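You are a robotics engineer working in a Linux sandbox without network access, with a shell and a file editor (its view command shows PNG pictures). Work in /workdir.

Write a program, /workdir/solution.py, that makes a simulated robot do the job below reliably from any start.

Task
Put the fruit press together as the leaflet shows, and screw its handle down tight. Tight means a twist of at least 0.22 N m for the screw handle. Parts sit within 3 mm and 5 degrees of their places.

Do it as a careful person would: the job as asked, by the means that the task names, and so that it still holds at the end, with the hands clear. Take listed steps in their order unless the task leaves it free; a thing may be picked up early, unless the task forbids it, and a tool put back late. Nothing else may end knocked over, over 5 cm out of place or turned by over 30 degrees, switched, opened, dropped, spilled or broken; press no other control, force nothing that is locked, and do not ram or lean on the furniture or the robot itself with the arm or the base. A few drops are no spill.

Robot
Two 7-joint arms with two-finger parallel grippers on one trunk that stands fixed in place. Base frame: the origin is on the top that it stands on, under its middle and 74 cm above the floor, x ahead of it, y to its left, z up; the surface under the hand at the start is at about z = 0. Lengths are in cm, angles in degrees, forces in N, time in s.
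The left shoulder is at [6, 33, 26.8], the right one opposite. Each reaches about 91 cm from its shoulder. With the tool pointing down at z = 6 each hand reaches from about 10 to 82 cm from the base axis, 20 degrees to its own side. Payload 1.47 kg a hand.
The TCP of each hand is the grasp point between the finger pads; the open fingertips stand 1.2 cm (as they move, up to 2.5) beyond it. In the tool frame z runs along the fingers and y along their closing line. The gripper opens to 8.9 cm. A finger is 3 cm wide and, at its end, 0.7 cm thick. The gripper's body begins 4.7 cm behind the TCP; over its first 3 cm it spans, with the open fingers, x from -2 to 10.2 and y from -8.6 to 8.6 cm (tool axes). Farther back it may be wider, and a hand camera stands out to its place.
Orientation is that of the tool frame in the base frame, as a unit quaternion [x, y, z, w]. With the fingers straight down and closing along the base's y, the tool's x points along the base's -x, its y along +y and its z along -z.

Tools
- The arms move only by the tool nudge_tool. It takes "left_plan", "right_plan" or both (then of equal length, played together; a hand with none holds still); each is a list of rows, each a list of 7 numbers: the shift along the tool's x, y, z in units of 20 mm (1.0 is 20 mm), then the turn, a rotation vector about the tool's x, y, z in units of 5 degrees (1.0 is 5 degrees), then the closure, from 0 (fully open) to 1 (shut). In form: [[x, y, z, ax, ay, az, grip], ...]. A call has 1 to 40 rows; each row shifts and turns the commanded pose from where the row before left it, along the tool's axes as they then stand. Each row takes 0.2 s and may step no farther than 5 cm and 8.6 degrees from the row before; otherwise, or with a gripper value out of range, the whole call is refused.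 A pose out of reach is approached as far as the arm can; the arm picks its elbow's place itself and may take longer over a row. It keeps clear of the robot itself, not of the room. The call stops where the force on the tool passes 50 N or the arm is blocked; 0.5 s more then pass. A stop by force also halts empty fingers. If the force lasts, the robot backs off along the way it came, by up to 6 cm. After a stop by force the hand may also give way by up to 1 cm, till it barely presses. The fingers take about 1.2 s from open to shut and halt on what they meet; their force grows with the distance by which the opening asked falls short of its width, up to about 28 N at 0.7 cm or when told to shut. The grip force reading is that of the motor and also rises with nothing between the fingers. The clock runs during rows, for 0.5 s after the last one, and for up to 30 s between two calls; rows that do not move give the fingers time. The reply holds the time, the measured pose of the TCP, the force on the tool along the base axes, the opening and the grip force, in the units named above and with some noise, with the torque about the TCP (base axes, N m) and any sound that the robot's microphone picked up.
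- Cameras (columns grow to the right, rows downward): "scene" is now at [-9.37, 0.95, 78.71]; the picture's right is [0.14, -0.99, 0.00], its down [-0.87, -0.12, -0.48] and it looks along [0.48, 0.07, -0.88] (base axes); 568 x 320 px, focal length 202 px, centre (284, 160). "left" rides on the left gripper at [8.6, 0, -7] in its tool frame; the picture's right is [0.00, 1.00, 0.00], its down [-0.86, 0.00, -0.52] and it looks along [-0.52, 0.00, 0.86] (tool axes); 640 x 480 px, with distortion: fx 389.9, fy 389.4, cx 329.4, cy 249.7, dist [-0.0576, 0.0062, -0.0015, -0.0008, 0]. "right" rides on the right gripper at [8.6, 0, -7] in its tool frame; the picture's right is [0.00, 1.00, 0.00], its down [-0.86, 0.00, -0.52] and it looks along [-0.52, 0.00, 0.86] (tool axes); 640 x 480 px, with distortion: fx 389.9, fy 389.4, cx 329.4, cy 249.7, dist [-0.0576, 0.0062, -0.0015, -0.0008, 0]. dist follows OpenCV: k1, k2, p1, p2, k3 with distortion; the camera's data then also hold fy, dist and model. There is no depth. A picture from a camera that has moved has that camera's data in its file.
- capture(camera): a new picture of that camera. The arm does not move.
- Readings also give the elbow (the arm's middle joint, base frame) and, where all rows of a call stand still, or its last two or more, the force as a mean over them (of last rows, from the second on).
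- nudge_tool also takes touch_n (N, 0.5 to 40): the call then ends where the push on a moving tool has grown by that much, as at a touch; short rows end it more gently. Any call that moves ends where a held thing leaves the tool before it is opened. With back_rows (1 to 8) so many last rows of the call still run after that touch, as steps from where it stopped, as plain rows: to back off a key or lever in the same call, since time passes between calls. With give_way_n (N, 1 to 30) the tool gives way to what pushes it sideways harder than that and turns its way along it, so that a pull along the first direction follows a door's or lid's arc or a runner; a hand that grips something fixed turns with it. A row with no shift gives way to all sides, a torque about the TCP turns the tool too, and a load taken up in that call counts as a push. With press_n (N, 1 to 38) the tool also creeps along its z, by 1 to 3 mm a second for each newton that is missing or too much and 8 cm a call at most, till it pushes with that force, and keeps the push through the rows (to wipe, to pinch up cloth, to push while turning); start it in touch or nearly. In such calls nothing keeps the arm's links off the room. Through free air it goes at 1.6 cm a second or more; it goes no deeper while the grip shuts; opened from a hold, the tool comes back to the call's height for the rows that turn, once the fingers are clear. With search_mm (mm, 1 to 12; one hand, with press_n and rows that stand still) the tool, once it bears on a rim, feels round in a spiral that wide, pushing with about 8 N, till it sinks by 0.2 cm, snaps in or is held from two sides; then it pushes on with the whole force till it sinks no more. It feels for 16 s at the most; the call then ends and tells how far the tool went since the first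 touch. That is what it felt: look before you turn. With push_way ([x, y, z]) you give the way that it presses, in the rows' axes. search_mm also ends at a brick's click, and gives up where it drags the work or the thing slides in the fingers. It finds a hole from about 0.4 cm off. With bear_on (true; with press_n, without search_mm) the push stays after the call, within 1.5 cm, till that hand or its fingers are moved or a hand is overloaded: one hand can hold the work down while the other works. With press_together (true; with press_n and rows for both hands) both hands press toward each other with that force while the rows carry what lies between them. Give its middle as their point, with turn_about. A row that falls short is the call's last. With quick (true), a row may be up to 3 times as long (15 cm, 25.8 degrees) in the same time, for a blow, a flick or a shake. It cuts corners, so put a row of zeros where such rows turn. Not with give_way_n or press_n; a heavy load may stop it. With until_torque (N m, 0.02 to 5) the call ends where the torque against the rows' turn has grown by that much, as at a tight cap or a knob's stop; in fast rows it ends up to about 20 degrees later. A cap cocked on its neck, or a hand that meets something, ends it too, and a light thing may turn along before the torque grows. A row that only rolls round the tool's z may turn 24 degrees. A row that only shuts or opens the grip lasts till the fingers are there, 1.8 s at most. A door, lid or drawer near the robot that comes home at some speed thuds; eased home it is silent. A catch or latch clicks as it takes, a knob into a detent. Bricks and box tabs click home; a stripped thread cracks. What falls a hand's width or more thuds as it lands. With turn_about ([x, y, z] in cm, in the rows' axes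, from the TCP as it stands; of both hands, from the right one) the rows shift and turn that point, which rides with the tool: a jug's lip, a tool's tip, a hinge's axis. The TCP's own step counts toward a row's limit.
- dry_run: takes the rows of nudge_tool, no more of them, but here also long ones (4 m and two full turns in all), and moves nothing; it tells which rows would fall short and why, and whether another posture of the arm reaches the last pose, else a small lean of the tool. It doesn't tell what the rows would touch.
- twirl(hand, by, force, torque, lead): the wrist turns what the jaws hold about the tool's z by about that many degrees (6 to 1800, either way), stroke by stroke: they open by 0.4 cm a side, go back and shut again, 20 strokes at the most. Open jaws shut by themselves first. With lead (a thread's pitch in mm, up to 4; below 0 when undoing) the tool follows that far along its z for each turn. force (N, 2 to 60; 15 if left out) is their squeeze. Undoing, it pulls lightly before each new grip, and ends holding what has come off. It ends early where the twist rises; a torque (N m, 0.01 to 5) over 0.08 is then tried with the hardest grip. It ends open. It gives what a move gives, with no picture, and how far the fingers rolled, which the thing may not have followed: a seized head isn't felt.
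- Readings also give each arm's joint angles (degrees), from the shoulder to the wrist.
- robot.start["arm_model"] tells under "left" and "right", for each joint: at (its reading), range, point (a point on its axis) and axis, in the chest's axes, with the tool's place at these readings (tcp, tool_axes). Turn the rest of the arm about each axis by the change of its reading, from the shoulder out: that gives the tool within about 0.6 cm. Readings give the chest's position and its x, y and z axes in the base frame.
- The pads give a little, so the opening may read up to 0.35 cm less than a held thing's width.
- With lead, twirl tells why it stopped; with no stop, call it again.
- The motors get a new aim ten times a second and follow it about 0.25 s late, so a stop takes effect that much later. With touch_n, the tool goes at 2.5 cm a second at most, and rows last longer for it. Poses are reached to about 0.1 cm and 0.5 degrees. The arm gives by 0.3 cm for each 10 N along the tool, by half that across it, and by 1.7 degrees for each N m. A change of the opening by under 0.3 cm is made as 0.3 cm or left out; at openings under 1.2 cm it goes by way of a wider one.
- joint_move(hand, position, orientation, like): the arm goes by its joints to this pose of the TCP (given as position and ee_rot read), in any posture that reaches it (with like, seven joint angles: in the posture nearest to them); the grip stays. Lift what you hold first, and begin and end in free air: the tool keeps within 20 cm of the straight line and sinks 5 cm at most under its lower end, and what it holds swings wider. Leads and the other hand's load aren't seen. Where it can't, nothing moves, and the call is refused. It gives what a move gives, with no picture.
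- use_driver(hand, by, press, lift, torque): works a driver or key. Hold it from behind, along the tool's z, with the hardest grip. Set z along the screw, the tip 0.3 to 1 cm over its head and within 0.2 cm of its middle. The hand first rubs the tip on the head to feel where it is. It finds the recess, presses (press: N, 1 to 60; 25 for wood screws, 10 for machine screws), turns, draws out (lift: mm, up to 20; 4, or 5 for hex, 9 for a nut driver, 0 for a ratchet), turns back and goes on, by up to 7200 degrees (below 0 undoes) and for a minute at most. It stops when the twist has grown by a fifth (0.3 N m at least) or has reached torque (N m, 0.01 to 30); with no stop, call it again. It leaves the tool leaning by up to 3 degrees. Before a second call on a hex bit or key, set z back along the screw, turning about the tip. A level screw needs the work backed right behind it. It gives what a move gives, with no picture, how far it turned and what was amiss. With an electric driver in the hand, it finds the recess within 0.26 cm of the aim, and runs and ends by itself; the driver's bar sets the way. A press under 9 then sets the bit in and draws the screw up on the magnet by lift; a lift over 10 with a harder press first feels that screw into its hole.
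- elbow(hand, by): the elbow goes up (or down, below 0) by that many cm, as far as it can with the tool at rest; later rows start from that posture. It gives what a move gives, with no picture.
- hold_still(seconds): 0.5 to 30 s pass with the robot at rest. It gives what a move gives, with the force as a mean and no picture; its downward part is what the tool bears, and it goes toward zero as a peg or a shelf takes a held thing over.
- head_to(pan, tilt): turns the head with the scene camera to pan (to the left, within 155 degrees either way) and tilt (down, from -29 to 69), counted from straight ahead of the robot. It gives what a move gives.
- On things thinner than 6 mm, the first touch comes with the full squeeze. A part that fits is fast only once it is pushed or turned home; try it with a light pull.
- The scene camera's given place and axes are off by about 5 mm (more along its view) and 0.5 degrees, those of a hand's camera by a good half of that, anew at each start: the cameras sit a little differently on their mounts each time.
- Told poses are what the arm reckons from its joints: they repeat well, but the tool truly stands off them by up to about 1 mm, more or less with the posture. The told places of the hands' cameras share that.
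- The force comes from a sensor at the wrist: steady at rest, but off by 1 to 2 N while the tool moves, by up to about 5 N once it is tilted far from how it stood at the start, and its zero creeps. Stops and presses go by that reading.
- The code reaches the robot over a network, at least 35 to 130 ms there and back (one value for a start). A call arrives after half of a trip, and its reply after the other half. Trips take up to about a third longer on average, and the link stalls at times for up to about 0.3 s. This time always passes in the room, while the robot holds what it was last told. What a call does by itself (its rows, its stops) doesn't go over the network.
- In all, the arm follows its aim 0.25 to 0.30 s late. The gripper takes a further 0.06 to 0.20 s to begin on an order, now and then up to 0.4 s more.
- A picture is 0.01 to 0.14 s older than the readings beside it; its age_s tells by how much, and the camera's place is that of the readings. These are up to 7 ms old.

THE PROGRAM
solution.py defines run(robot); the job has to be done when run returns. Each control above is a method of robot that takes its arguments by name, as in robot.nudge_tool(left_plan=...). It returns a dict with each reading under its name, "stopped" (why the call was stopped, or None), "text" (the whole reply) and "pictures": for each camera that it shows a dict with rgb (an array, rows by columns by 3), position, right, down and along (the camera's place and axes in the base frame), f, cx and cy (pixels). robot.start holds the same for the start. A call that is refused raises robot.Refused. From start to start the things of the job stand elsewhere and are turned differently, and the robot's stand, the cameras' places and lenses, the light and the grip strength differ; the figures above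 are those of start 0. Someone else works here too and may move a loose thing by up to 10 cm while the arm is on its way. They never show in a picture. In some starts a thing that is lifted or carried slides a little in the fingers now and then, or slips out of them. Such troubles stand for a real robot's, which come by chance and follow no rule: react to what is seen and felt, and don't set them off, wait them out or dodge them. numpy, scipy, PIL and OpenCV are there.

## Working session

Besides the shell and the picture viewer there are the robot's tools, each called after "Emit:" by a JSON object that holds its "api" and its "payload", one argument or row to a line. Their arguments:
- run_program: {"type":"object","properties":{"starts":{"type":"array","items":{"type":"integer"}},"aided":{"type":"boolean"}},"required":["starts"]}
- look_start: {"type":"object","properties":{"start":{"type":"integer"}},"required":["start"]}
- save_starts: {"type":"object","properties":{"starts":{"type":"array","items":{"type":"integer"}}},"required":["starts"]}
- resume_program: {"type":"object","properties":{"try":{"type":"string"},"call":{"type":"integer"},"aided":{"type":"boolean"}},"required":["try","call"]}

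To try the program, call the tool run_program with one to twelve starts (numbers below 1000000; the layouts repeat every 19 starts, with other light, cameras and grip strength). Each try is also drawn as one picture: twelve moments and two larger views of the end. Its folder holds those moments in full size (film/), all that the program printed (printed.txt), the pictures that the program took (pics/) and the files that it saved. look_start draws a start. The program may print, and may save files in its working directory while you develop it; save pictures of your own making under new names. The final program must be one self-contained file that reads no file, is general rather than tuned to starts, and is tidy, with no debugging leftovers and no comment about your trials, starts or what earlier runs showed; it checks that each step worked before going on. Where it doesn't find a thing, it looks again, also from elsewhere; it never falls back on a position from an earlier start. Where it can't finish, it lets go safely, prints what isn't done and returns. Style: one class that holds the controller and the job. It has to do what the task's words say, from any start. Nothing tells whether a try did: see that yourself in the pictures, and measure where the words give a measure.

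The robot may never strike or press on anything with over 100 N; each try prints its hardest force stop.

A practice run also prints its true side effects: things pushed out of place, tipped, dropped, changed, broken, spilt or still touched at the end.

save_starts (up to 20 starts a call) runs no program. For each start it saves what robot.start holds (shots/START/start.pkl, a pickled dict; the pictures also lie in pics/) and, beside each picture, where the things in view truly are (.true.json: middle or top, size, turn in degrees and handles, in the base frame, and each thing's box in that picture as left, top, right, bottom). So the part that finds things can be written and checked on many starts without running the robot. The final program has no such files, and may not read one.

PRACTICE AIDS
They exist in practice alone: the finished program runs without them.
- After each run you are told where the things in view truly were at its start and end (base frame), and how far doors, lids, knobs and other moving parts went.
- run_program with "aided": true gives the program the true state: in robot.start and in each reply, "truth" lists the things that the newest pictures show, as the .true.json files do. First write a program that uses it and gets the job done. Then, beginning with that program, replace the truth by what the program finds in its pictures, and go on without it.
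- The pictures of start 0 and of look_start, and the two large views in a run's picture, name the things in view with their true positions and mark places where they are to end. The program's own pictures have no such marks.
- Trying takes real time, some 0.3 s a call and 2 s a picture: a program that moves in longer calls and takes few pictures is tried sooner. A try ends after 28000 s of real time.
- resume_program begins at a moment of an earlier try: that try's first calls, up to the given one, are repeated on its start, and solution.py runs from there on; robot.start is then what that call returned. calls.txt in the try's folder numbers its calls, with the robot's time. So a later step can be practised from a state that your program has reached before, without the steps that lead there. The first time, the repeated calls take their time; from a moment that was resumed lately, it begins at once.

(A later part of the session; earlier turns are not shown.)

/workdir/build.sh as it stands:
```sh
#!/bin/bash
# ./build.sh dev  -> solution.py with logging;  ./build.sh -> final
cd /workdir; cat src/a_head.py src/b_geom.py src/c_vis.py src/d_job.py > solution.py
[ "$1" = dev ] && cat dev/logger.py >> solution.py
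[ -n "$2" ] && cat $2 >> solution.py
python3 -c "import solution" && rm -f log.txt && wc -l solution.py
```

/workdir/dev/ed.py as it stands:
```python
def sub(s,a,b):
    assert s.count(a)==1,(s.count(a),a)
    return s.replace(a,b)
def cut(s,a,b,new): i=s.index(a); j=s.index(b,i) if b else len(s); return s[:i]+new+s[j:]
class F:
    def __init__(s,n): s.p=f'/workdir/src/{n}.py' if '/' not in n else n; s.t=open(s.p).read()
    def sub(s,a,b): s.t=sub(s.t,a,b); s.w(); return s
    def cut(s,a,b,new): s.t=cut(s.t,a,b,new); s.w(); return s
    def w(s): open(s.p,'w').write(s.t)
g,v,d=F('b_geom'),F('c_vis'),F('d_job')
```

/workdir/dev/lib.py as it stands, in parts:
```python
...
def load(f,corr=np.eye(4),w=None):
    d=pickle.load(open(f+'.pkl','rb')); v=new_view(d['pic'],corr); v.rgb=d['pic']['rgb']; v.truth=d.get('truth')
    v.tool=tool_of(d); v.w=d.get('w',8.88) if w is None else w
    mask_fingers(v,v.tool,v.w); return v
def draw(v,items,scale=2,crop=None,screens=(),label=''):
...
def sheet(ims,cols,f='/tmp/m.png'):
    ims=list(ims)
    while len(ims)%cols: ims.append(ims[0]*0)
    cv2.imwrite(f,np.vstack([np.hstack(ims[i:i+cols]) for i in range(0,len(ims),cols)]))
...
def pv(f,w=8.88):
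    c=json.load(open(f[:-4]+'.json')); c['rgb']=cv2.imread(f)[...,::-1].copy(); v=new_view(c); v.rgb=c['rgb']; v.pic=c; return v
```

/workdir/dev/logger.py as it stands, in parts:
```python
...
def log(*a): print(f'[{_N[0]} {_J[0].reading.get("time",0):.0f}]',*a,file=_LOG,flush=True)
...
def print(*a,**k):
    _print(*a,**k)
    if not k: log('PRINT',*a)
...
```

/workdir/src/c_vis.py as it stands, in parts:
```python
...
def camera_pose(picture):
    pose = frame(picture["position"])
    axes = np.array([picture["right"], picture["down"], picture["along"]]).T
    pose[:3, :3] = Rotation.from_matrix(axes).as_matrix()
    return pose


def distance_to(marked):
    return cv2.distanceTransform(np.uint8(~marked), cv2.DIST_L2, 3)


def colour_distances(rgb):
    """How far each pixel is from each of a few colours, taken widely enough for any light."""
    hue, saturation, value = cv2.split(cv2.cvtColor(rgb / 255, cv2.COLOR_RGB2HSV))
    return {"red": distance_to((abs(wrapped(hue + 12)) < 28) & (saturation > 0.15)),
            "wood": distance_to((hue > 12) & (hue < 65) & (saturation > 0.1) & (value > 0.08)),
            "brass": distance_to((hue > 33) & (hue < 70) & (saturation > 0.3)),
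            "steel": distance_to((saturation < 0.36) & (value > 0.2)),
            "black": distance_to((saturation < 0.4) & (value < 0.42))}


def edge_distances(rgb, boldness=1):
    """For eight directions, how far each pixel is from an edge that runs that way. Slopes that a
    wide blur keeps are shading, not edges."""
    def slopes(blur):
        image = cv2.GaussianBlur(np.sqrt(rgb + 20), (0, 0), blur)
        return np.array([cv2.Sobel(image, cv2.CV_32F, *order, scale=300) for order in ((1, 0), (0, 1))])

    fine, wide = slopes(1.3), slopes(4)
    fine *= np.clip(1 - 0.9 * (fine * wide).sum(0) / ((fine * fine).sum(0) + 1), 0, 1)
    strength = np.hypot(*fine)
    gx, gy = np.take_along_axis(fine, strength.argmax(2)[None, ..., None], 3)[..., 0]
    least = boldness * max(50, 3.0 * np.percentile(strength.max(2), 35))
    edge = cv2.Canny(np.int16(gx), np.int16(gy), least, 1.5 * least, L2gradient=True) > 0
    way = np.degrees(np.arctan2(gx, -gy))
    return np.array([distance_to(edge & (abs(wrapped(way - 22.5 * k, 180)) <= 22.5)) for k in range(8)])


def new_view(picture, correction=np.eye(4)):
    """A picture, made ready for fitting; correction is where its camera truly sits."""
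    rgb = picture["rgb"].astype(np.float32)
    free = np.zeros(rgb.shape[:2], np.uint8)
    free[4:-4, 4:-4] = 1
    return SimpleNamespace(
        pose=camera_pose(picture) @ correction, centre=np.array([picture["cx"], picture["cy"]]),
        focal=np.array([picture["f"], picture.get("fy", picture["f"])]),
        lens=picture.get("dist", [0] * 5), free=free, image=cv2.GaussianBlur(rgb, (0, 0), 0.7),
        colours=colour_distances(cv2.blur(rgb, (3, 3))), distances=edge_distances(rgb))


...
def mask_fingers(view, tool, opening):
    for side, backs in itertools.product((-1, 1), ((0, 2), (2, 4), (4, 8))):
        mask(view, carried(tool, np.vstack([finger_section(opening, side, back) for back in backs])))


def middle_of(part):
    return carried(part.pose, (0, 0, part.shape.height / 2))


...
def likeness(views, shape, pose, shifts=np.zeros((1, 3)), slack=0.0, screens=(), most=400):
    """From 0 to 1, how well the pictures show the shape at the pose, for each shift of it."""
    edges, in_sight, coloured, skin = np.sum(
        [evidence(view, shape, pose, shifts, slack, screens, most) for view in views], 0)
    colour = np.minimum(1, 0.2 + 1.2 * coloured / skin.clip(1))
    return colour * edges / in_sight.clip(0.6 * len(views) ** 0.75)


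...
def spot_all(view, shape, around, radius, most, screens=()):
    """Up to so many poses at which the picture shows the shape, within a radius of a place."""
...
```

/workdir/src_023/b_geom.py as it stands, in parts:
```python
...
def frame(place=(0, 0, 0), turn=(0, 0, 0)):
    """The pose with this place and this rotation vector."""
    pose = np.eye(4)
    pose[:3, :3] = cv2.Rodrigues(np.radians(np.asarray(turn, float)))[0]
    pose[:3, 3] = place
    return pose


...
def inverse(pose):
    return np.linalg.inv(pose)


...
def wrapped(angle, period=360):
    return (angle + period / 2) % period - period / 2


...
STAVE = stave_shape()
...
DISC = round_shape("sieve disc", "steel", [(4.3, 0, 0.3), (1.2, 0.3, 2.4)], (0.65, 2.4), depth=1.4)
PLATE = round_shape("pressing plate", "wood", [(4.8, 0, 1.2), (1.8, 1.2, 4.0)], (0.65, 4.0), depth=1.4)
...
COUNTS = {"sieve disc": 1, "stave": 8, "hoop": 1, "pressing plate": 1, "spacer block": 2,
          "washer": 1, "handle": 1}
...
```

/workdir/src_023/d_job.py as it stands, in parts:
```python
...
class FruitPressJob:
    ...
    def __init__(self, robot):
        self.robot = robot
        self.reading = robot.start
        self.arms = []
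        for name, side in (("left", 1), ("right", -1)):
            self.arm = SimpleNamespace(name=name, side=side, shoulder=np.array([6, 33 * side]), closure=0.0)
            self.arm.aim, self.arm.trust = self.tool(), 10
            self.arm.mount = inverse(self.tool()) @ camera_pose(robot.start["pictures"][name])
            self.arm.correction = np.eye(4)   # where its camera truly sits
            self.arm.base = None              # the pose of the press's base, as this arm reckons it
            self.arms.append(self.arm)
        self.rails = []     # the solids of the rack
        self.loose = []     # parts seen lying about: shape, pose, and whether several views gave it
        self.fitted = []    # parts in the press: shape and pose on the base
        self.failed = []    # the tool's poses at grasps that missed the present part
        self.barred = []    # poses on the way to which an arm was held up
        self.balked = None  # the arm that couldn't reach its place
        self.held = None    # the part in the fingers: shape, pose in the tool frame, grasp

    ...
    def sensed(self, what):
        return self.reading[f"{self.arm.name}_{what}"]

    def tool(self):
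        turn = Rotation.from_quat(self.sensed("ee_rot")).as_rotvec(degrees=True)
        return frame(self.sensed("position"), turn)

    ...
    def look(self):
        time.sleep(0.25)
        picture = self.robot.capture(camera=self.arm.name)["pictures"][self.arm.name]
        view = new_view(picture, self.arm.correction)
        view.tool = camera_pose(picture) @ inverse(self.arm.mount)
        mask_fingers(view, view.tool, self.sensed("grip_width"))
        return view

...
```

View /tmp/m.png

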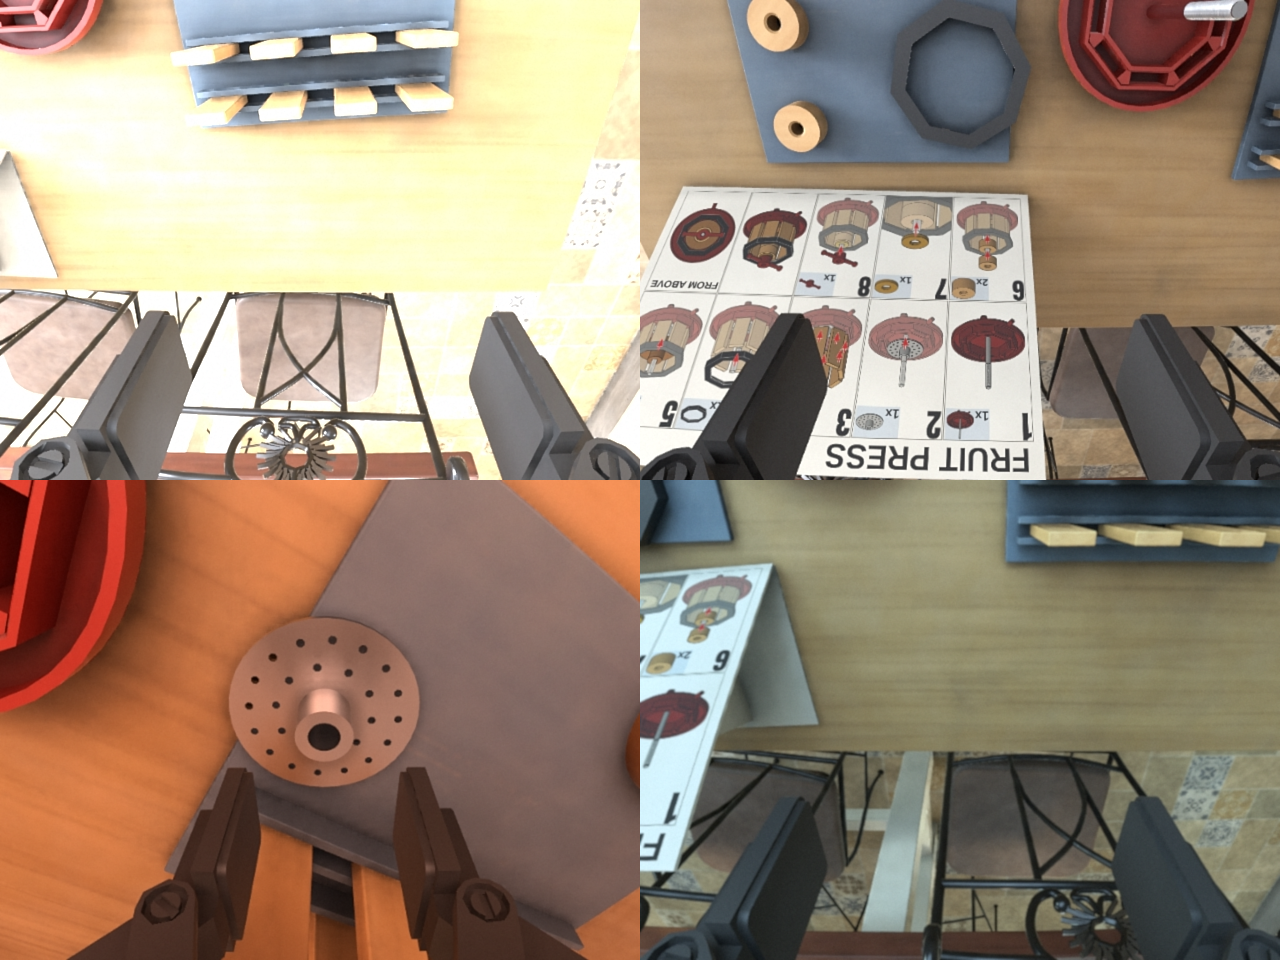

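```bash
cd /workdir; python3 - <<'E'
exec(open('dev/ed.py').read())
v.cut('def colour_distances(rgb):','def edge_distances','''def colour_distances(rgb, glare):
    """How far each pixel is from each of a few colours, taken widely enough for any light. Where
    the picture glares, any light colour may be."""
    hue, saturation, value = cv2.split(cv2.cvtColor(rgb / 255, cv2.COLOR_RGB2HSV))
    return {"red": distance_to((abs(wrapped(hue + 12)) < 28) & (saturation > 0.15)),
            "wood": distance_to((hue > 12) & (hue < 65) & (saturation > 0.1) & (value > 0.08) | glare),
            "brass": distance_to((hue > 33) & (hue < 70) & (saturation > 0.3) | glare),
            "steel": distance_to((saturation < 0.36) & (value > 0.2) | glare),
            "black": distance_to((saturation < 0.4) & (value < 0.42))}


''')
v.sub('''def new_view(picture, correction=np.eye(4)):
    """A picture, made ready for fitting; correction is where its camera truly sits."""
    rgb = picture["rgb"].astype(np.float32)
''','''def new_view(picture, correction=np.eye(4), balance=1):
    """A picture, made ready for fitting; correction is where its camera truly sits."""
    rgb = np.float32(picture["rgb"] * balance)
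    glare = np.median(picture["rgb"], 2) > 245
''')
v.sub('colour_distances(cv2.blur(rgb, (3, 3))), distances','colour_distances(cv2.blur(rgb, (3, 3)), glare), distances')
v.sub('''def middle_of(part):''','''def colour_balance(picture, tool, opening):
    """The factors for a hand camera's colours that make the fingers a plain, dark grey."""
    view = new_view(picture)
    mask_fingers(view, tool, opening)
    fingers = np.median(view.image[distance_to(view.free > 0) > 8], 0).clip(1)
    return np.clip(np.cbrt(fingers.prod()), 42, 66) / fingers


def middle_of(part):''')
d.sub('''            self.arm.mount = inverse(self.tool()) @ camera_pose(robot.start["pictures"][name])
''','''            picture = robot.start["pictures"][name]
            self.arm.mount = inverse(self.tool()) @ camera_pose(picture)
            self.arm.balance = colour_balance(picture, self.tool(), self.sensed("grip_width"))
''')
d.sub('view = new_view(picture, self.arm.correction)','view = new_view(picture, self.arm.correction, self.arm.balance)')
E
cat dev/logger.py | head -60
cat > dev/t_bal.py <<'E'
exec(open('dev/lib.py').read())
def toolof(st,h): return frame(st[h+'_position'],Rotation.from_quat(st[h+'_ee_rot']).as_rotvec(degrees=True))
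def bal_png(run,h):
    v=pv(f'{run}/pics/000_{h}.png'); return v
R=[]
for dd in sorted(glob.glob('shots/*')):
    st=pickle.load(open(dd+'/start.pkl','rb'))
    for h in ('left','right'):
        b=colour_balance(st['pictures'][h],toolof(st,h),st[h+'_grip_width']); R.append((dd[6:]+h[0],b))
R.sort(key=lambda r:-np.abs(np.log(r[1])).max())
for r in R[:14]: print(r)
print(np.median([r[1] for r in R],0))
E
python3 dev/t_bal.py; ls runs/024_start142 runs/024_start142/pics | head -40
```

```text
# ======== DEV LOGGING (not in the final program)
import pickle, traceback, functools
np.set_printoptions(precision=2, suppress=True, linewidth=250)
_LOG=open('log.txt','w'); _J=[None]; _N=[0]
def log(*a): print(f'[{_N[0]} {_J[0].reading.get("time",0):.0f}]',*a,file=_LOG,flush=True)
def desc(T): return f'{T[:3,3]} h{heading(T):.1f} t{tilt(T):.1f}'
class _Robot:
    def __init__(s,r): s.r=r; s.start=r.start; s.truth=None; s.dry=0; s.Refused=r.Refused
    def __getattr__(s,n):
        f=getattr(s.r,n)
        def g(**k):
            o=f(**k); _N[0]+=1
            if o.get('truth'): s.truth=o['truth']
            if n=='capture': s.pic=o['pictures'][k['camera']]
            elif n=='dry_run':
                s.dry+=1
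            else:
                h='left' if 'left_plan' in k or k.get('hand')=='left' else 'right'
                ex=[l[:170] for l in o['text'].split('\n') if l and not l.startswith(('stops so far','time','left_','right_','chest','head','left joints','right joints'))]
                log('   ',h[0],len(k.get(h+'_plan',[])),{a:b for a,b in k.items() if 'plan' not in a} or '',o[h+'_position'],'F',o[h+'_ft_force'],'Mz',o[h+'_moment'][2],'w',o[h+'_grip_width'],'J',[round(j) for j in o[h+'_joint angles']],'E',[round(j) for j in o[h+'_elbow']],*ex[:2])
            return o
        return g
def _wrap(name,fn):
    f=getattr(FruitPressJob,name)
    def g(self,*a,**k):
        o=f(self,*a,**k); fn(self,o,*a,**k); return o
    setattr(FruitPressJob,name,g)
def _look(j,v):
    pickle.dump({'pic':j.robot.pic,'truth':j.robot.truth,'tool':v.tool,'w':j.sensed('grip_width'),'corr':j.arm.correction,'base':j.arm.base,
       'held':j.held and (j.held.shape.name,j.held.pose),'loose':[(p.shape.name,p.pose) for p in j.loose],'fitted':[(p.shape.name,p.pose) for p in j.fitted]},open(f'v{_N[0]:04d}.pkl','wb'))
_wrap('look',_look)
_wrap('calibrate',lambda j,o,g: log('CAL',j.arm.name,desc(j.arm.base),j.arm.correction[:3,3],turn_of(j.arm.correction)))
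_wrap('search',lambda j,o,*a,**k: log('SEARCH',*[f'{p.shape.name[:5]} {desc(p.pose)};' for p in j.loose]))
_wrap('plan_grasp',lambda j,o,p: log('GRASP',j.arm.name,p.shape.name,desc(p.pose),*(['none'] if o is None else ['P' if o.proper else 'M',o.width,'wound',round(j.winding(p.pose@o.tool)),'slant',round(slant(p.pose@o.tool)),'alpha',round(slant(inverse(o.hold)))]),'dry',j.robot.dry))
_wrap('plan_seat',lambda j,o,*a: log('SEAT',j.held.shape.name,desc(o[0]),'gap',round(o[1],2)))
_wrap('is_seated',lambda j,o,s,seat: log('SEATED',s.name,o))
_wrap('see_load',lambda j,o: log('LOAD',j.held.shape.name,'base moved',None if o is None else change_to(j.arm.base,o)))
_wrap('follow_base',lambda j,o: log('FOLLOW',desc(j.arm.base)))
def _fl(j,o,sh,near):
    T=[t for t in j.robot.truth or [] if sh.name.split()[-1] in t['name'] and 'rack' not in t['name'] and 'board' not in t['name'] and (t['tilt']>3 or sh is not STAVE)]
    log('FALLEN',sh.name,'near',near[:2],*[f'{middle_of(p)} t{tilt(p.pose):.0f};' for p in j.known(sh) if p.exact],'truth',*[f"{t['centre']} t{t['tilt']}" for t in T])
_wrap('search_fallen',_fl)
_wrap('drag',lambda j,o,p: log('DRAG',middle_of(p),j.tool()[:3,3]))
_sd=FruitPressJob.set_down; _lg=FruitPressJob.let_go; _sj=FruitPressJob.set_jaws; _IN=[None]
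def _peek(j):
    if _IN[0] is not None and j.robot.truth:
        j.robot.capture(camera=j.arm.name); t=min(j.robot.truth or [{'centre':[0,0,99],'tilt':-1}],key=lambda t:np.linalg.norm(_IN[0][0]-t['centre']))
        _IN[0].append(f"t{t['tilt']}z{t['centre'][2]}")
def set_down(j):
    j._sd=True
    try: _sd(j)
    finally: j._sd=False
def let_go(j):
    if getattr(j,'_sd',0): _IN[0]=[carried(j.tool()@j.held.pose,(0,0,j.held.shape.height/2))]
    _peek(j); _lg(j); _peek(j)
    if _IN[0]: log('SETDOWN peek',*_IN[0]); _IN[0]=None
def set_jaws(j,o): _sj(j,o); _peek(j)
FruitPressJob.set_down=set_down; FruitPressJob.let_go=let_go; FruitPressJob.set_jaws=set_jaws
('233l', array([0.546, 0.57 , 0.586], dtype=float32))
('142l', array([0.683, 1.064, 1.377], dtype=float32))
('259l', array([0.797, 0.812, 0.776], dtype=float32))
('242r', array([0.975, 1.051, 1.205], dtype=float32))
('271l', array([0.864, 1.013, 1.142], dtype=float32))
('18l', array([0.915, 0.886, 0.877], dtype=float32))
('240l', array([0.886, 1.027, 1.099], dtype=float32))
('2r', array([0.886, 1.013, 1.113], dtype=float32))
('211l', array([0.89 , 0.911, 0.957], dtype=float32))
('212l', array([1.124, 0.967, 0.921], dtype=float32))
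('264r', array([1.11 , 1.123, 1.091], dtype=float32))
('213l', array([0.891, 0.986, 1.112], dtype=float32))
('3l', array([0.895, 0.908, 0.946], dtype=float32))
('3r', array([0.9  , 0.996, 1.116], dtype=float32))
[0.975 1.001 1.023]
runs/024_start142:
calls.txt
film
film.png
pics
printed.txt
solution.py

runs/024_start142/pics:
000_left.json
000_left.png
000_right.json
000_right.png
000_scene.json
000_scene.png
006_scene.json
006_scene.png
009_right.json
009_right.png
013_right.json
013_right.png
017_right.json
017_right.png
020_right.json
020_right.png
024_right.json
024_right.png
027_right.json
027_right.png
033_right.json
033_right.png
037_scene.json
037_scene.png
040_left.json
040_left.png
044_left.json
044_left.png
048_left.json
048_left.png
051_left.json
```

```bash
cd /workdir; cat > dev/t_142.py <<'E'
exec(open('dev/lib.py').read())
def pic(f):
    c=json.load(open(f[:-4]+'.json')); c['rgb']=cv2.imread(f)[...,::-1].copy(); return c
run='runs/024_start142/pics/'
p0=pic(run+'000_left.png'); mount=None
st=pickle.load(open('shots/233/start.pkl','rb'))
def toolof(st,h): return frame(st[h+'_position'],Rotation.from_quat(st[h+'_ee_rot']).as_rotvec(degrees=True))
mount=inverse(toolof(st,'left'))@camera_pose(st['pictures']['left'])
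b=colour_balance(p0,camera_pose(p0)@inverse(mount),8.88); print(b)
ims=[]
fs=sorted(glob.glob(run+'*_left.png')); print([f[-12:-9] for f in fs])
for f in fs[6:11]:
    p=pic(f)
    for bal in (1,b):
        v=new_view(p,balance=bal); v.rgb=np.uint8(v.image.clip(0,255)); mask_fingers(v,camera_pose(p)@inverse(mount),5)
        out=[]
        for sh in (DISC,PLATE,STAVE):
            ps=spot_all(v,sh,np.array([32,25,0]),24,COUNTS[sh.name]); out+=[(sh,q) for q in ps]
        print(f[-12:],np.round(bal,2),[(s.name[:5],round(float(likeness([v],s,q)[0]),2)) for s,q in out])
        ims.append(cv2.resize(draw(v,out,1),(400,300),interpolation=cv2.INTER_AREA))
sheet(ims,4)
v=new_view(st['pictures']['left'],balance=colour_balance(st['pictures']['left'],toolof(st,'left'),8.88)); 
mask_fingers(v,toolof(st,'left'),8.88)
ps=spot_all(v,STAVE,np.array([35,20,0]),24,8); print('233',[(q[:3,3],round(float(likeness([v],STAVE,q)[0]),2)) for q in ps])
v=new_view(st['pictures']['left']); mask_fingers(v,toolof(st,'left'),8.88)
ps=spot_all(v,STAVE,np.array([35,20,0]),24,8); print('233 raw',[(q[:3,3],round(float(likeness([v],STAVE,q)[0]),2)) for q in ps])
E
python3 dev/t_142.py
```

```text
[0.681 1.064 1.381]
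['000', '040', '044', '048', '051', '055', '059', '063', '069', '073', '077', '080', '086', '090', '094', '097', '001', '004', '007', '011', '015', '018', '021', '026', '102', '030', '033', '036', '040', '044', '047', '050', '054', '058', '061', '064', '068', '072', '075', '078', '107', '083', '087', '090', '093', '097', '101', '104', '107', '110', '111', '115', '118', '121', '125', '129', '132', '135', '113', '140', '144', '147', '150', '154', '160', '163', '166', '169', '172', '176', '180', '183', '186', '191', '195', '198', '119', '201', '205', '209', '212', '215', '219', '223', '226', '229', '233', '237', '123', '240', '243', '247', '252', '255', '258', '262', '266', '269', '126', '272', '276', '280', '283', '286', '290', '294', '297', '300', '304', '308', '130', '311', '314', '319', '323', '326', '329', '333', '339', '342', '345', '348', '351', '355', '359', '135', '362', '365', '369', '373', '376', '379', '384', '388', '391', '394', '398', '139', '402', '405', '408', '412', '416', '419', '422', '426', '142', '430', '433', '436', '440', '444', '447', '450', '455', '459', '462', '465', '469', '146', '473', '476', '479', '483', '487', '490', '493', '497', '501', '504', '507', '511', '517', '151', '520', '523', '526', '530', '534', '538', '541', '544', '548', '552', '555', '558', '155', '562', '566', '569', '572', '576', '580', '583', '586', '158', '590', '594', '597', '600', '604', '608', '612', '615', '619', '161', '623', '626', '629', '633', '637', '640', '643', '647', '651', '654', '657', '661', '665', '668', '166', '671', '675', '679', '682', '685', '689', '695', '699', '702', '705', '708', '712', '716', '719', '171', '722', '726', '730', '733', '736', '740', '744', '747', '174', '750', '754', '758', '761', '764', '768', '772', '775', '778', '177', '783', '787', '790',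 '793', '797', '801', '804', '807', '811', '815', '818', '821', '825', '829', '182', '832', '835', '839', '843', '846', '849', '853', '857', '860', '863', '867', '186', '873', '876', '880', '883', '189', '192', '197', '201', '204', '208', '212', '217', '220', '223', '228', '232', '235', '238', '243', '249', '252', '255', '259', '262', '267', '271', '274', '278', '282', '286', '289', '293', '297', '301', '304', '307', '312', '316', '319', '322', '327', '331', '334', '337', '342', '346', '349', '352', '356', '361', '364', '367', '371', '375', '378', '381', '386', '390', '393', '396', '401', '405', '408', '411', '415', '419', '422', '426', '430', '436', '439', '442', '446', '449', '452', '455', '459', '464', '467', '470', '474', '478', '481', '484', '489', '493', '496', '499', '503', '507', '510', '514', '518', '522', '525', '528', '532', '536', '540', '543', '547', '551', '554', '557', '561', '565', '569', '572', '576', '580', '583', '586', '590', '594', '597', '601', '605', '609', '613', '619', '622', '625', '629', '632', '636', '640', '643', '646', '651', '655', '658', '661', '665', '669', '672', '675', '679', '683', '686', '690', '694', '698', '701', '704', '708', '712', '715', '718', '723', '727', '730', '733', '737', '741', '744', '747', '751', '755', '758', '761', '766', '770', '773', '776', '780', '784', '787', '790', '794', '800', '803', '807', '810', '813', '817', '821', '824', '827', '831', '836', '839', '842', '846', '850', '853', '856', '860', '864', '867', '870', '874', '878', '882', '885', '889', '893', '896', '899', '903', '907', '910', '913', '917', '921', '924', '927', '932', '936', '939', '942', '946', '950', '953', '956', '960', '964', '967', '970', '974', '981', '984', '987', '990', '993', '997']
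059_left.png 1 [('press', 0.91), ('stave', 0.74), ('stave', 0.72), ('stave', 0.67)]
059_left.png [0.68 1.06 1.38] [('sieve', 0.86), ('press', 0.92), ('stave', 0.76), ('stave', 0.62)]
063_left.png 1 [('sieve', 0.75), ('press', 0.94), ('stave', 0.9), ('stave', 0.9), ('stave', 0.88), ('stave', 0.85), ('stave', 0.81), ('stave', 0.81), ('stave', 0.78)]
063_left.png [0.68 1.06 1.38] [('sieve', 0.76), ('press', 0.94), ('stave', 0.94), ('stave', 0.86), ('stave', 0.82), ('stave', 0.81)]
069_left.png 1 []
069_left.png [0.68 1.06 1.38] [('sieve', 0.9)]
073_left.png 1 [('press', 0.91), ('stave', 0.88), ('stave', 0.84), ('stave', 0.66)]
073_left.png [0.68 1.06 1.38] [('sieve', 0.86), ('press', 0.91), ('stave', 0.74), ('stave', 0.73), ('stave', 0.64)]
077_left.png 1 [('press', 0.94), ('stave', 0.73), ('stave', 0.73), ('stave', 0.65), ('stave', 0.44)]
077_left.png [0.68 1.06 1.38] [('sieve', 0.86), ('press', 0.94), ('stave', 0.72), ('stave', 0.63)]
233 [(array([30.63 , 47.142,  0.807]), 0.79), (array([31.055, 40.646,  0.804]), 0.78), (array([36.   , 40.959,  0.805]), 0.76)]
233 raw [(array([30.63 , 47.141,  0.807]), 0.79), (array([31.055, 40.646,  0.804]), 0.79), (array([35.996, 40.959,  0.806]), 0.79)]
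```

View /tmp/m.png

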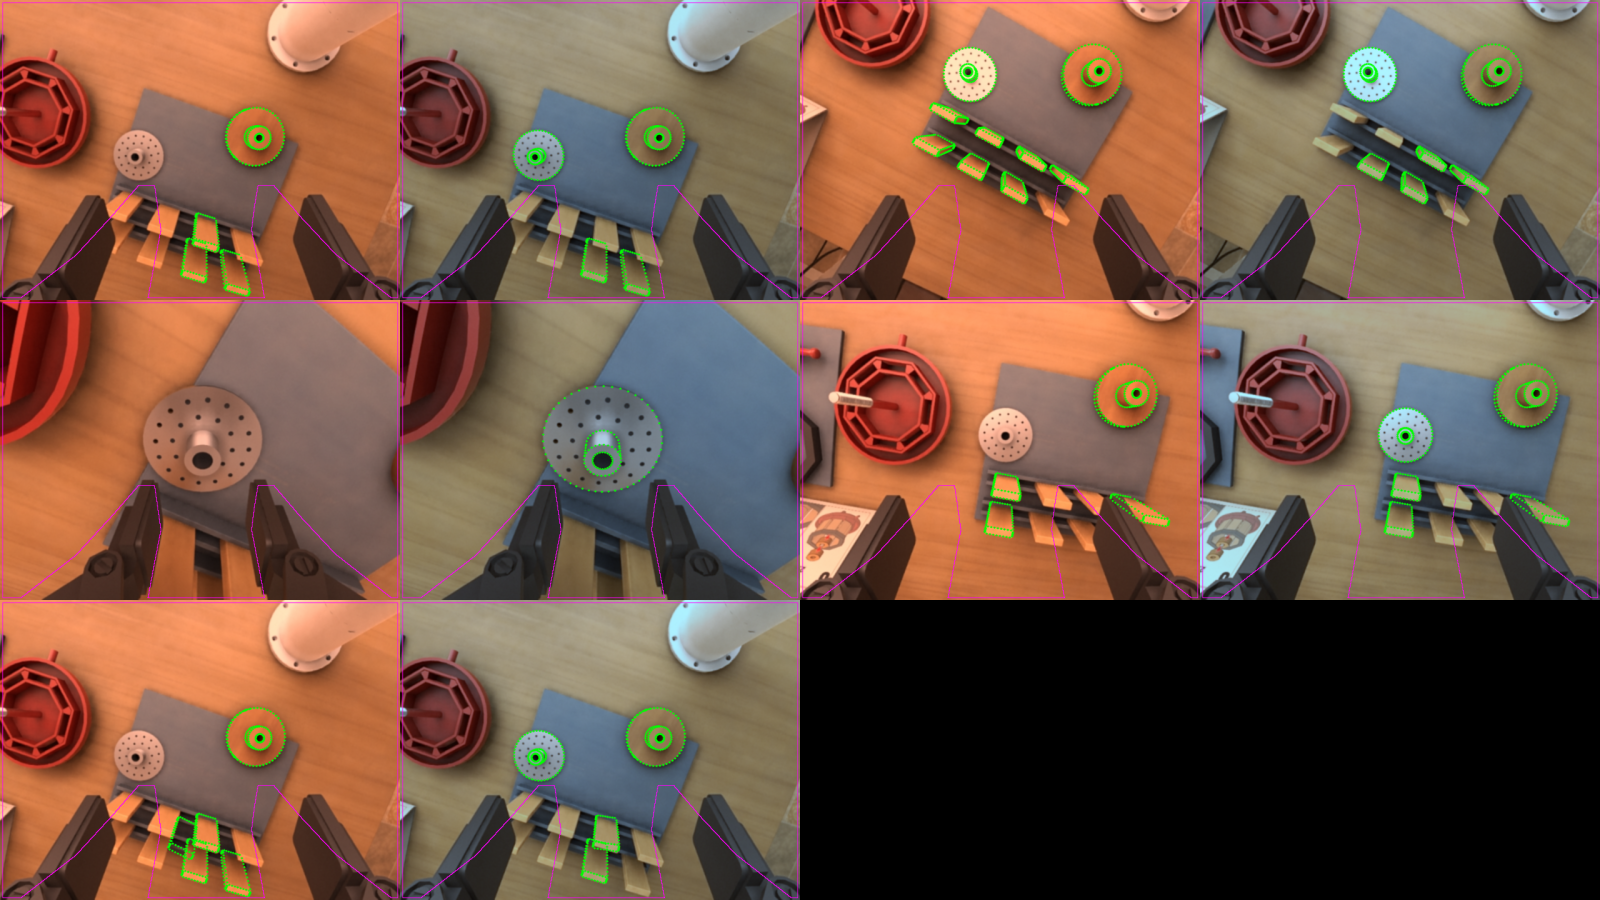

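```bash
cd /workdir; python3 - <<'E'
exec(open('dev/ed.py').read())
v.sub('glare = np.median(picture["rgb"], 2) > 245','glare = picture["rgb"].max(2) > 245')
E
sed -i 's/; print(\[f\[-12:-9\] for f in fs\])//' dev/t_142.py; python3 dev/t_142.py; ./build.sh
```

```text
[0.681 1.064 1.381]
059_left.png 1 [('press', 0.91), ('stave', 0.74), ('stave', 0.72), ('stave', 0.67)]
059_left.png [0.68 1.06 1.38] [('sieve', 0.86), ('press', 0.92), ('stave', 0.76), ('stave', 0.62)]
063_left.png 1 [('sieve', 0.75), ('press', 0.94), ('stave', 0.9), ('stave', 0.9), ('stave', 0.88), ('stave', 0.85), ('stave', 0.81), ('stave', 0.81), ('stave', 0.78)]
063_left.png [0.68 1.06 1.38] [('sieve', 0.76), ('press', 0.94), ('stave', 0.92), ('stave', 0.91), ('stave', 0.86), ('stave', 0.84), ('stave', 0.82), ('stave', 0.81)]
069_left.png 1 []
069_left.png [0.68 1.06 1.38] [('sieve', 0.9)]
073_left.png 1 [('press', 0.91), ('stave', 0.88), ('stave', 0.84), ('stave', 0.66)]
073_left.png [0.68 1.06 1.38] [('sieve', 0.86), ('press', 0.91), ('stave', 0.85), ('stave', 0.73), ('stave', 0.64)]
077_left.png 1 [('press', 0.94), ('stave', 0.73), ('stave', 0.73), ('stave', 0.65), ('stave', 0.44)]
077_left.png [0.68 1.06 1.38] [('sieve', 0.86), ('press', 0.94), ('stave', 0.72), ('stave', 0.63)]
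233 [(array([30.63 , 47.142,  0.807]), 0.79), (array([31.055, 40.646,  0.804]), 0.78), (array([36.   , 40.959,  0.805]), 0.76)]
233 raw [(array([30.63 , 47.141,  0.807]), 0.79), (array([31.055, 40.646,  0.804]), 0.79), (array([35.996, 40.959,  0.806]), 0.79)]
1464 solution.py
```

Emit:
{"api": "run_program", "payload": {
  "starts": [142,233,259,242,271,212],
  "aided": false
}}

```text
start 142: the program ran to its end; ended at 795 s after 445 calls; force stops 0; side effects: none; picture: runs/029_start142/film.png
truly, at the start (base frame, cm): fruit press base middle [31.5, -4.7, 8.2], turned -91.0 degrees; basket stave middle [41.6, 33.7, 5.8], turned -91.0 degrees; basket stave middle [41.4, 27.1, 5.8], turned -91.0 degrees; basket stave middle [41.2, 20.5, 5.8], turned -91.0 degrees; basket stave middle [41.1, 13.9, 5.8], turned -91.0 degrees; basket stave middle [46.6, 33.6, 5.8], turned -91.0 degrees; basket stave middle [46.4, 27.0, 5.8], turned -91.0 degrees; basket stave middle [46.2, 20.4, 5.8], turned -91.0 degrees; basket stave middle [46.1, 13.8, 5.8], turned -91.0 degrees; basket hoop middle [41.5, -24.1, 1.7], turned 100.0 degrees; sieve disc middle [34.1, 12.7, 2.0], turned -179.0 degrees; pressing plate middle [25.0, 30.4, 2.8], turned -8.0 degrees; spacer block middle [43.1, -38.0, 2.1], turned -90.0 degrees; spacer block middle [34.8, -38.0, 2.1], turned -90.0 degrees; thrust washer middle [28.5, -39.4, 1.7], turned -73.0 degrees; screw handle middle [26.1, -24.0, 2.0], turned -90.0 degrees
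truly, at the end (base frame, cm): fruit press base middle [31.5, -4.7, 8.2], turned -91.0 degrees; basket stave middle [28.4, -8.6, 7.6], turned 134.0 degrees; basket stave middle [32.4, -10.3, 7.6], turned 180.0 degrees; basket stave middle [32.5, 0.9, 7.6], turned 179.0 degrees; basket stave middle [26.8, -4.7, 7.6], turned -90.0 degrees; basket stave middle [36.4, -0.8, 7.6], turned 135.0 degrees; basket stave middle [28.4, -0.7, 7.6], turned -136.0 degrees; basket stave middle [36.3, -8.7, 7.6], turned -135.0 degrees; basket stave middle [37.9, -4.8, 7.6], turned -90.0 degrees; basket hoop middle [32.3, -4.7, 12.1], turned 90.0 degrees; pressing plate middle [32.3, -4.7, 7.0], turned -36.0 degrees; spacer block middle [32.4, -4.7, 10.3], turned -91.0 degrees; spacer block middle [32.4, -4.7, 12.9], turned -61.0 degrees; screw handle middle [32.4, -4.7, 16.0], turned -68.0 degrees; hoop board middle [34.6, -29.5, 0.8], turned -90.0 degrees
The press is put together and its handle is tight.

start 233: the program ran to its end; ended at 1533 s after 710 calls; force stops 0; side effects: none; picture: runs/029_start233/film.png
truly, at the start (base frame, cm): fruit press base middle [21.4, 22.0, 8.2], turned -90.0 degrees; basket stave middle [29.9, 60.1, 5.8], turned -86.0 degrees; basket stave middle [30.3, 53.5, 5.8], turned -86.0 degrees; basket stave middle [30.8, 46.9, 5.8], turned -86.0 degrees; basket stave middle [31.2, 40.3, 5.8], turned -86.0 degrees; basket stave middle [34.9, 60.4, 5.8], turned -86.0 degrees; basket stave middle [35.3, 53.8, 5.8], turned -86.0 degrees; basket stave middle [35.8, 47.2, 5.8], turned -86.0 degrees; basket stave middle [36.2, 40.6, 5.8], turned -86.0 degrees; basket hoop middle [28.5, 4.0, 1.7], turned -13.0 degrees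; sieve disc middle [19.2, 39.6, 2.0], turned -128.0 degrees; spacer block middle [33.1, -13.0, 2.1], turned -90.0 degrees; spacer block middle [23.3, -13.2, 2.1], turned 134.0 degrees; thrust washer middle [16.1, -12.5, 1.9], turned -90.0 degrees; screw handle middle [16.1, 1.0, 2.0], turned -90.0 degrees; fruit press leaflet middle [50.7, -9.3, 13.3], turned -92.0 degrees
truly, at the end (base frame, cm): fruit press base middle [21.4, 22.0, 8.2], turned -90.0 degrees; basket stave middle [26.3, 25.9, 7.6], turned -45.0 degrees; basket stave middle [16.7, 22.0, 7.6], turned -90.0 degrees; basket stave middle [22.3, 16.4, 7.6], turned 180.0 degrees; basket stave middle [18.3, 18.0, 7.6], turned -45.0 degrees; basket stave middle [22.3, 27.6, 7.6], turned 0.0 degrees; basket stave middle [27.9, 22.0, 7.6], turned -90.0 degrees; basket stave middle [26.3, 18.0, 7.6], turned -135.0 degrees; basket stave middle [18.4, 26.0, 7.6], turned -135.0 degrees; basket hoop middle [22.3, 21.9, 12.1], turned 45.0 degrees; pressing plate middle [22.2, 22.0, 7.0], turned 155.0 degrees; spacer block middle [22.2, 21.9, 10.3], turned 90.0 degrees; spacer block middle [22.2, 22.0, 12.9], turned -66.0 degrees; thrust washer middle [22.2, 21.9, 14.5], turned 60.0 degrees; screw handle middle [22.3, 22.0, 16.1], turned 52.0 degrees; stave rack middle [25.5, 49.9, 1.3], turned -86.0 degrees
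Trying again, since the stave doesn't lie as it did.
Trying again, since the stave won't go into its place.
Trying again, since the stave doesn't lie as it did.
Trying again, since the place of the stave is out of reach.
Trying again, since the handle slipped out of the fingers.
Stopped, since the handle doesn't show on the spindle. Not done: screw the handle tight.

start 259: the program ran to its end; ended at 818 s after 467 calls; force stops 0; side effects: none; picture: runs/029_start259/film.png
truly, at the start (base frame, cm): fruit press base middle [31.4, 7.0, 8.2], turned -90.0 degrees; basket stave middle [39.6, 43.4, 5.8], turned -90.0 degrees; basket stave middle [39.6, 36.8, 5.8], turned -90.0 degrees; basket stave middle [39.6, 30.2, 5.8], turned -90.0 degrees; basket stave middle [39.6, 23.6, 5.8], turned -90.0 degrees; basket stave middle [44.6, 43.4, 5.8], turned -90.0 degrees; basket stave middle [44.6, 36.8, 5.8], turned -90.0 degrees; basket stave middle [44.6, 30.2, 5.8], turned -90.0 degrees; basket stave middle [44.6, 23.6, 5.8], turned -90.0 degrees; basket hoop middle [37.3, -11.4, 1.7], turned -176.0 degrees; sieve disc middle [24.2, 21.7, 2.0], turned 180.0 degrees; pressing plate middle [20.0, 44.7, 2.6], turned -88.0 degrees; spacer block middle [44.1, -25.7, 2.1], turned 78.0 degrees; spacer block middle [35.3, -24.4, 2.1], turned 102.0 degrees; thrust washer middle [26.1, -27.5, 1.9], turned -90.0 degrees; screw handle middle [26.1, -14.0, 2.0], turned -90.0 degrees
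truly, at the end (base frame, cm): fruit press base middle [31.4, 7.0, 8.2], turned -90.0 degrees; basket stave middle [32.3, 12.6, 7.6], turned 180.0 degrees; basket stave middle [36.3, 11.0, 7.6], turned -45.0 degrees; basket stave middle [32.3, 1.4, 7.6], turned 180.0 degrees; basket stave middle [36.3, 3.0, 7.6], turned -135.0 degrees; basket stave middle [26.7, 7.0, 7.6], turned -90.0 degrees; basket stave middle [37.9, 7.0, 7.6], turned -90.0 degrees; basket stave middle [28.3, 3.0, 7.6], turned 135.0 degrees; basket stave middle [28.4, 11.0, 7.6], turned -135.0 degrees; basket hoop middle [32.2, 7.0, 12.1], turned 180.0 degrees; pressing plate middle [32.2, 7.0, 7.0], turned -149.0 degrees; spacer block middle [32.2, 7.0, 12.9], turned 69.0 degrees; spacer block middle [32.3, 7.0, 10.3], turned 132.0 degrees; thrust washer middle [32.3, 7.1, 14.5], turned -60.0 degrees; screw handle middle [32.3, 7.0, 16.0], turned -82.0 degrees; stave rack middle [34.6, 33.5, 1.3], turned -90.0 degrees
Trying again, since the fingers missed the spacer block.
The press is put together and its handle is tight.

start 242: the program ran to its end; ended at 843 s after 462 calls; force stops 0; side effects: none; picture: runs/029_start242/film.png
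truly, at the start (base frame, cm): fruit press base middle [31.8, 6.0, 8.2], turned -90.0 degrees; basket stave middle [39.6, 43.4, 5.8], turned -90.0 degrees; basket stave middle [39.6, 36.8, 5.8], turned -90.0 degrees; basket stave middle [39.6, 30.2, 5.8], turned -90.0 degrees; basket stave middle [39.6, 23.6, 5.8], turned -90.0 degrees; basket stave middle [44.6, 43.4, 5.8], turned -90.0 degrees; basket stave middle [44.6, 36.8, 5.8], turned -90.0 degrees; basket stave middle [44.6, 30.2, 5.8], turned -90.0 degrees; basket stave middle [44.6, 23.6, 5.8], turned -90.0 degrees; basket hoop middle [42.2, -16.0, 1.7], turned 3.0 degrees; sieve disc middle [29.9, 24.3, 2.0], turned 76.0 degrees; pressing plate middle [29.7, 45.2, 2.8], turned 85.0 degrees; spacer block middle [44.7, -29.3, 2.1], turned 104.0 degrees; spacer block middle [34.8, -28.0, 2.1], turned -90.0 degrees; thrust washer middle [26.1, -27.5, 1.9], turned -90.0 degrees; screw handle middle [26.1, -14.0, 2.0], turned -90.0 degrees
truly, at the end (base frame, cm): fruit press base middle [31.8, 6.0, 8.2], turned -90.0 degrees; basket stave middle [28.7, 1.9, 7.6], turned 135.0 degrees; basket stave middle [32.7, 11.6, 7.6], turned -180.0 degrees; basket stave middle [36.7, 2.0, 7.6], turned -134.0 degrees; basket stave middle [28.7, 9.9, 7.6], turned -135.0 degrees; basket stave middle [27.1, 5.9, 7.6], turned -90.0 degrees; basket stave middle [38.3, 6.0, 7.6], turned -90.0 degrees; basket stave middle [36.6, 10.0, 7.6], turned -44.0 degrees; basket stave middle [32.8, 0.4, 7.6], turned -179.0 degrees; basket hoop middle [32.7, 5.9, 12.1], turned 0.0 degrees; pressing plate middle [32.7, 6.0, 7.0], turned 41.0 degrees; spacer block middle [32.7, 6.0, 12.9], turned 135.0 degrees; spacer block middle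 [32.7, 5.9, 10.3], turned -56.0 degrees; thrust washer middle [32.7, 5.9, 14.5], turned -60.0 degrees; screw handle middle [32.7, 6.0, 16.0], turned -62.0 degrees; stave rack middle [34.5, 33.5, 1.3], turned -90.0 degrees
Trying again, since the stave slipped out of the fingers.
The press is put together and its handle is tight.

start 271: the program ran to its end; ended at 1043 s after 543 calls; force stops 0; side effects: none; picture: runs/029_start271/film.png
truly, at the start (base frame, cm): fruit press base middle [21.4, 22.0, 8.2], turned -90.0 degrees; basket stave middle [29.9, 60.1, 5.8], turned -86.0 degrees; basket stave middle [30.3, 53.5, 5.8], turned -86.0 degrees; basket stave middle [30.8, 46.9, 5.8], turned -86.0 degrees; basket stave middle [31.2, 40.3, 5.8], turned -86.0 degrees; basket stave middle [34.9, 60.4, 5.8], turned -86.0 degrees; basket stave middle [35.3, 53.8, 5.8], turned -86.0 degrees; basket stave middle [35.8, 47.2, 5.8], turned -86.0 degrees; basket stave middle [36.2, 40.7, 5.8], turned -86.0 degrees; basket hoop middle [28.5, 4.0, 1.7], turned -13.0 degrees; spacer block middle [33.1, -13.0, 2.1], turned -90.0 degrees; spacer block middle [23.3, -13.2, 2.1], turned 134.0 degrees; thrust washer middle [16.1, -12.5, 1.9], turned -90.0 degrees; screw handle middle [16.1, 1.0, 2.0], turned -90.0 degrees; fruit press leaflet middle [50.7, -9.3, 13.3], turned -92.0 degrees; hoop board middle [24.6, -4.5, 0.8], turned -90.0 degrees
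truly, at the end (base frame, cm): fruit press base middle [21.4, 22.0, 8.2], turned -90.0 degrees; basket stave middle [22.3, 27.6, 7.6], turned 0.0 degrees; basket stave middle [18.4, 18.0, 7.6], turned -45.0 degrees; basket stave middle [16.7, 22.0, 7.6], turned -90.0 degrees; basket stave middle [22.3, 16.4, 7.6], turned 180.0 degrees; basket stave middle [26.3, 18.0, 7.6], turned -135.0 degrees; basket stave middle [27.9, 22.0, 7.6], turned -90.0 degrees; basket hoop middle [22.3, 21.9, 12.1], turned 45.0 degrees; pressing plate middle [22.3, 22.1, 7.0], turned 157.0 degrees; spacer block middle [22.4, 21.9, 10.3], turned 88.0 degrees; spacer block middle [22.4, 22.0, 12.9], turned -61.0 degrees; thrust washer middle [22.4, 22.0, 14.5], turned 61.0 degrees; screw handle middle [22.3, 22.0, 16.0], turned 110.0 degrees; stave rack middle [25.6, 49.9, 1.3], turned -86.0 degrees
Trying again, since the hoop slipped out of the fingers.
Trying again, since the handle slipped out of the fingers.
The press is put together and its handle is tight.

start 212: the program ran to its end; ended at 759 s after 439 calls; force stops 0; side effects: none; picture: runs/029_start212/film.png
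truly, at the start (base frame, cm): fruit press base middle [32.4, -4.2, 8.2], turned -88.0 degrees; basket stave middle [41.4, 35.6, 5.8], turned -89.0 degrees; basket stave middle [41.6, 29.0, 5.8], turned -89.0 degrees; basket stave middle [41.7, 22.4, 5.8], turned -89.0 degrees; basket stave middle [41.8, 15.8, 5.8], turned -89.0 degrees; basket stave middle [46.4, 35.7, 5.8], turned -89.0 degrees; basket stave middle [46.5, 29.1, 5.8], turned -89.0 degrees; basket stave middle [46.7, 22.5, 5.8], turned -89.0 degrees; basket stave middle [46.8, 15.9, 5.8], turned -89.0 degrees; basket hoop middle [41.3, -27.3, 1.7], turned -87.0 degrees; sieve disc middle [30.8, 18.7, 2.0], turned -89.0 degrees; pressing plate middle [27.7, 37.3, 2.8], turned 145.0 degrees; spacer block middle [43.1, -38.0, 2.1], turned -90.0 degrees; spacer block middle [34.8, -38.0, 2.1], turned -90.0 degrees; thrust washer middle [26.1, -37.5, 1.9], turned -90.0 degrees; screw handle middle [26.1, -24.0, 2.0], turned -90.0 degrees
truly, at the end (base frame, cm): fruit press base middle [32.4, -4.2, 8.2], turned -88.0 degrees; basket stave middle [37.2, -0.1, 7.6], turned 137.0 degrees; basket stave middle [29.5, -8.3, 7.6], turned 137.0 degrees; basket stave middle [29.3, -0.4, 7.6], turned -133.0 degrees; basket stave middle [27.8, -4.4, 7.6], turned -88.0 degrees; basket stave middle [33.5, -9.8, 7.6], turned -179.0 degrees; basket stave middle [39.0, -4.1, 7.6], turned -88.0 degrees; basket stave middle [37.4, -8.1, 7.6], turned -133.0 degrees; basket stave middle [33.2, 1.4, 7.6], turned -178.0 degrees; basket hoop middle [33.3, -4.2, 12.1], turned -88.0 degrees; pressing plate middle [33.3, -4.3, 7.0], turned 100.0 degrees; spacer block middle [33.5, -4.1, 12.9], turned -58.0 degrees; spacer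 block middle [33.4, -4.1, 10.3], turned -88.0 degrees; screw handle middle [33.3, -4.2, 16.0], turned -65.0 degrees; hoop board middle [34.6, -29.5, 0.8], turned -90.0 degrees
The press is put together and its handle is tight.
```

```bash
cd /workdir; cat src/*.py | cmp - solution.py && echo same; ls runs | tail -8; ls runs/029_start233/pics | grep png | sort -n | tail -14; tail -30 runs/029_start233/calls.txt | cut -c1-200
```

```text
same
024_start150
024_start157
029_start142
029_start212
029_start233
029_start242
029_start259
029_start271
710_left.png
714_left.png
717_left.png
719_left.png
727_left.png
731_left.png
734_left.png
736_left.png
745_left.png
750_left.png
754_left.png
756_left.png
760_left.png
763_left.png
681 1468.0 s nudge_tool
682 1468.4 s capture
683 1470.9 s nudge_tool
684 1472.4 s nudge_tool
685 1478.4 s nudge_tool
686 1480.0 s nudge_tool
687 1481.3 s nudge_tool
688 1486.9 s nudge_tool
689 1487.9 s nudge_tool
690 1488.3 s capture
691 1488.7 s dry_run
692 1490.0 s elbow
693 1497.4 s nudge_tool
694 1498.9 s nudge_tool
695 1499.2 s capture
696 1500.4 s dry_run
697 1501.7 s elbow
698 1505.7 s nudge_tool
699 1506.1 s capture
700 1512.6 s nudge_tool
701 1513.0 s capture
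702 1513.4 s dry_run
703 1520.8 s nudge_tool
704 1522.3 s nudge_tool
705 1522.6 s capture
706 1523.7 s dry_run
707 1527.7 s nudge_tool
708 1528.1 s capture
709 1529.5 s dry_run
710 1533.0 s nudge_tool
```

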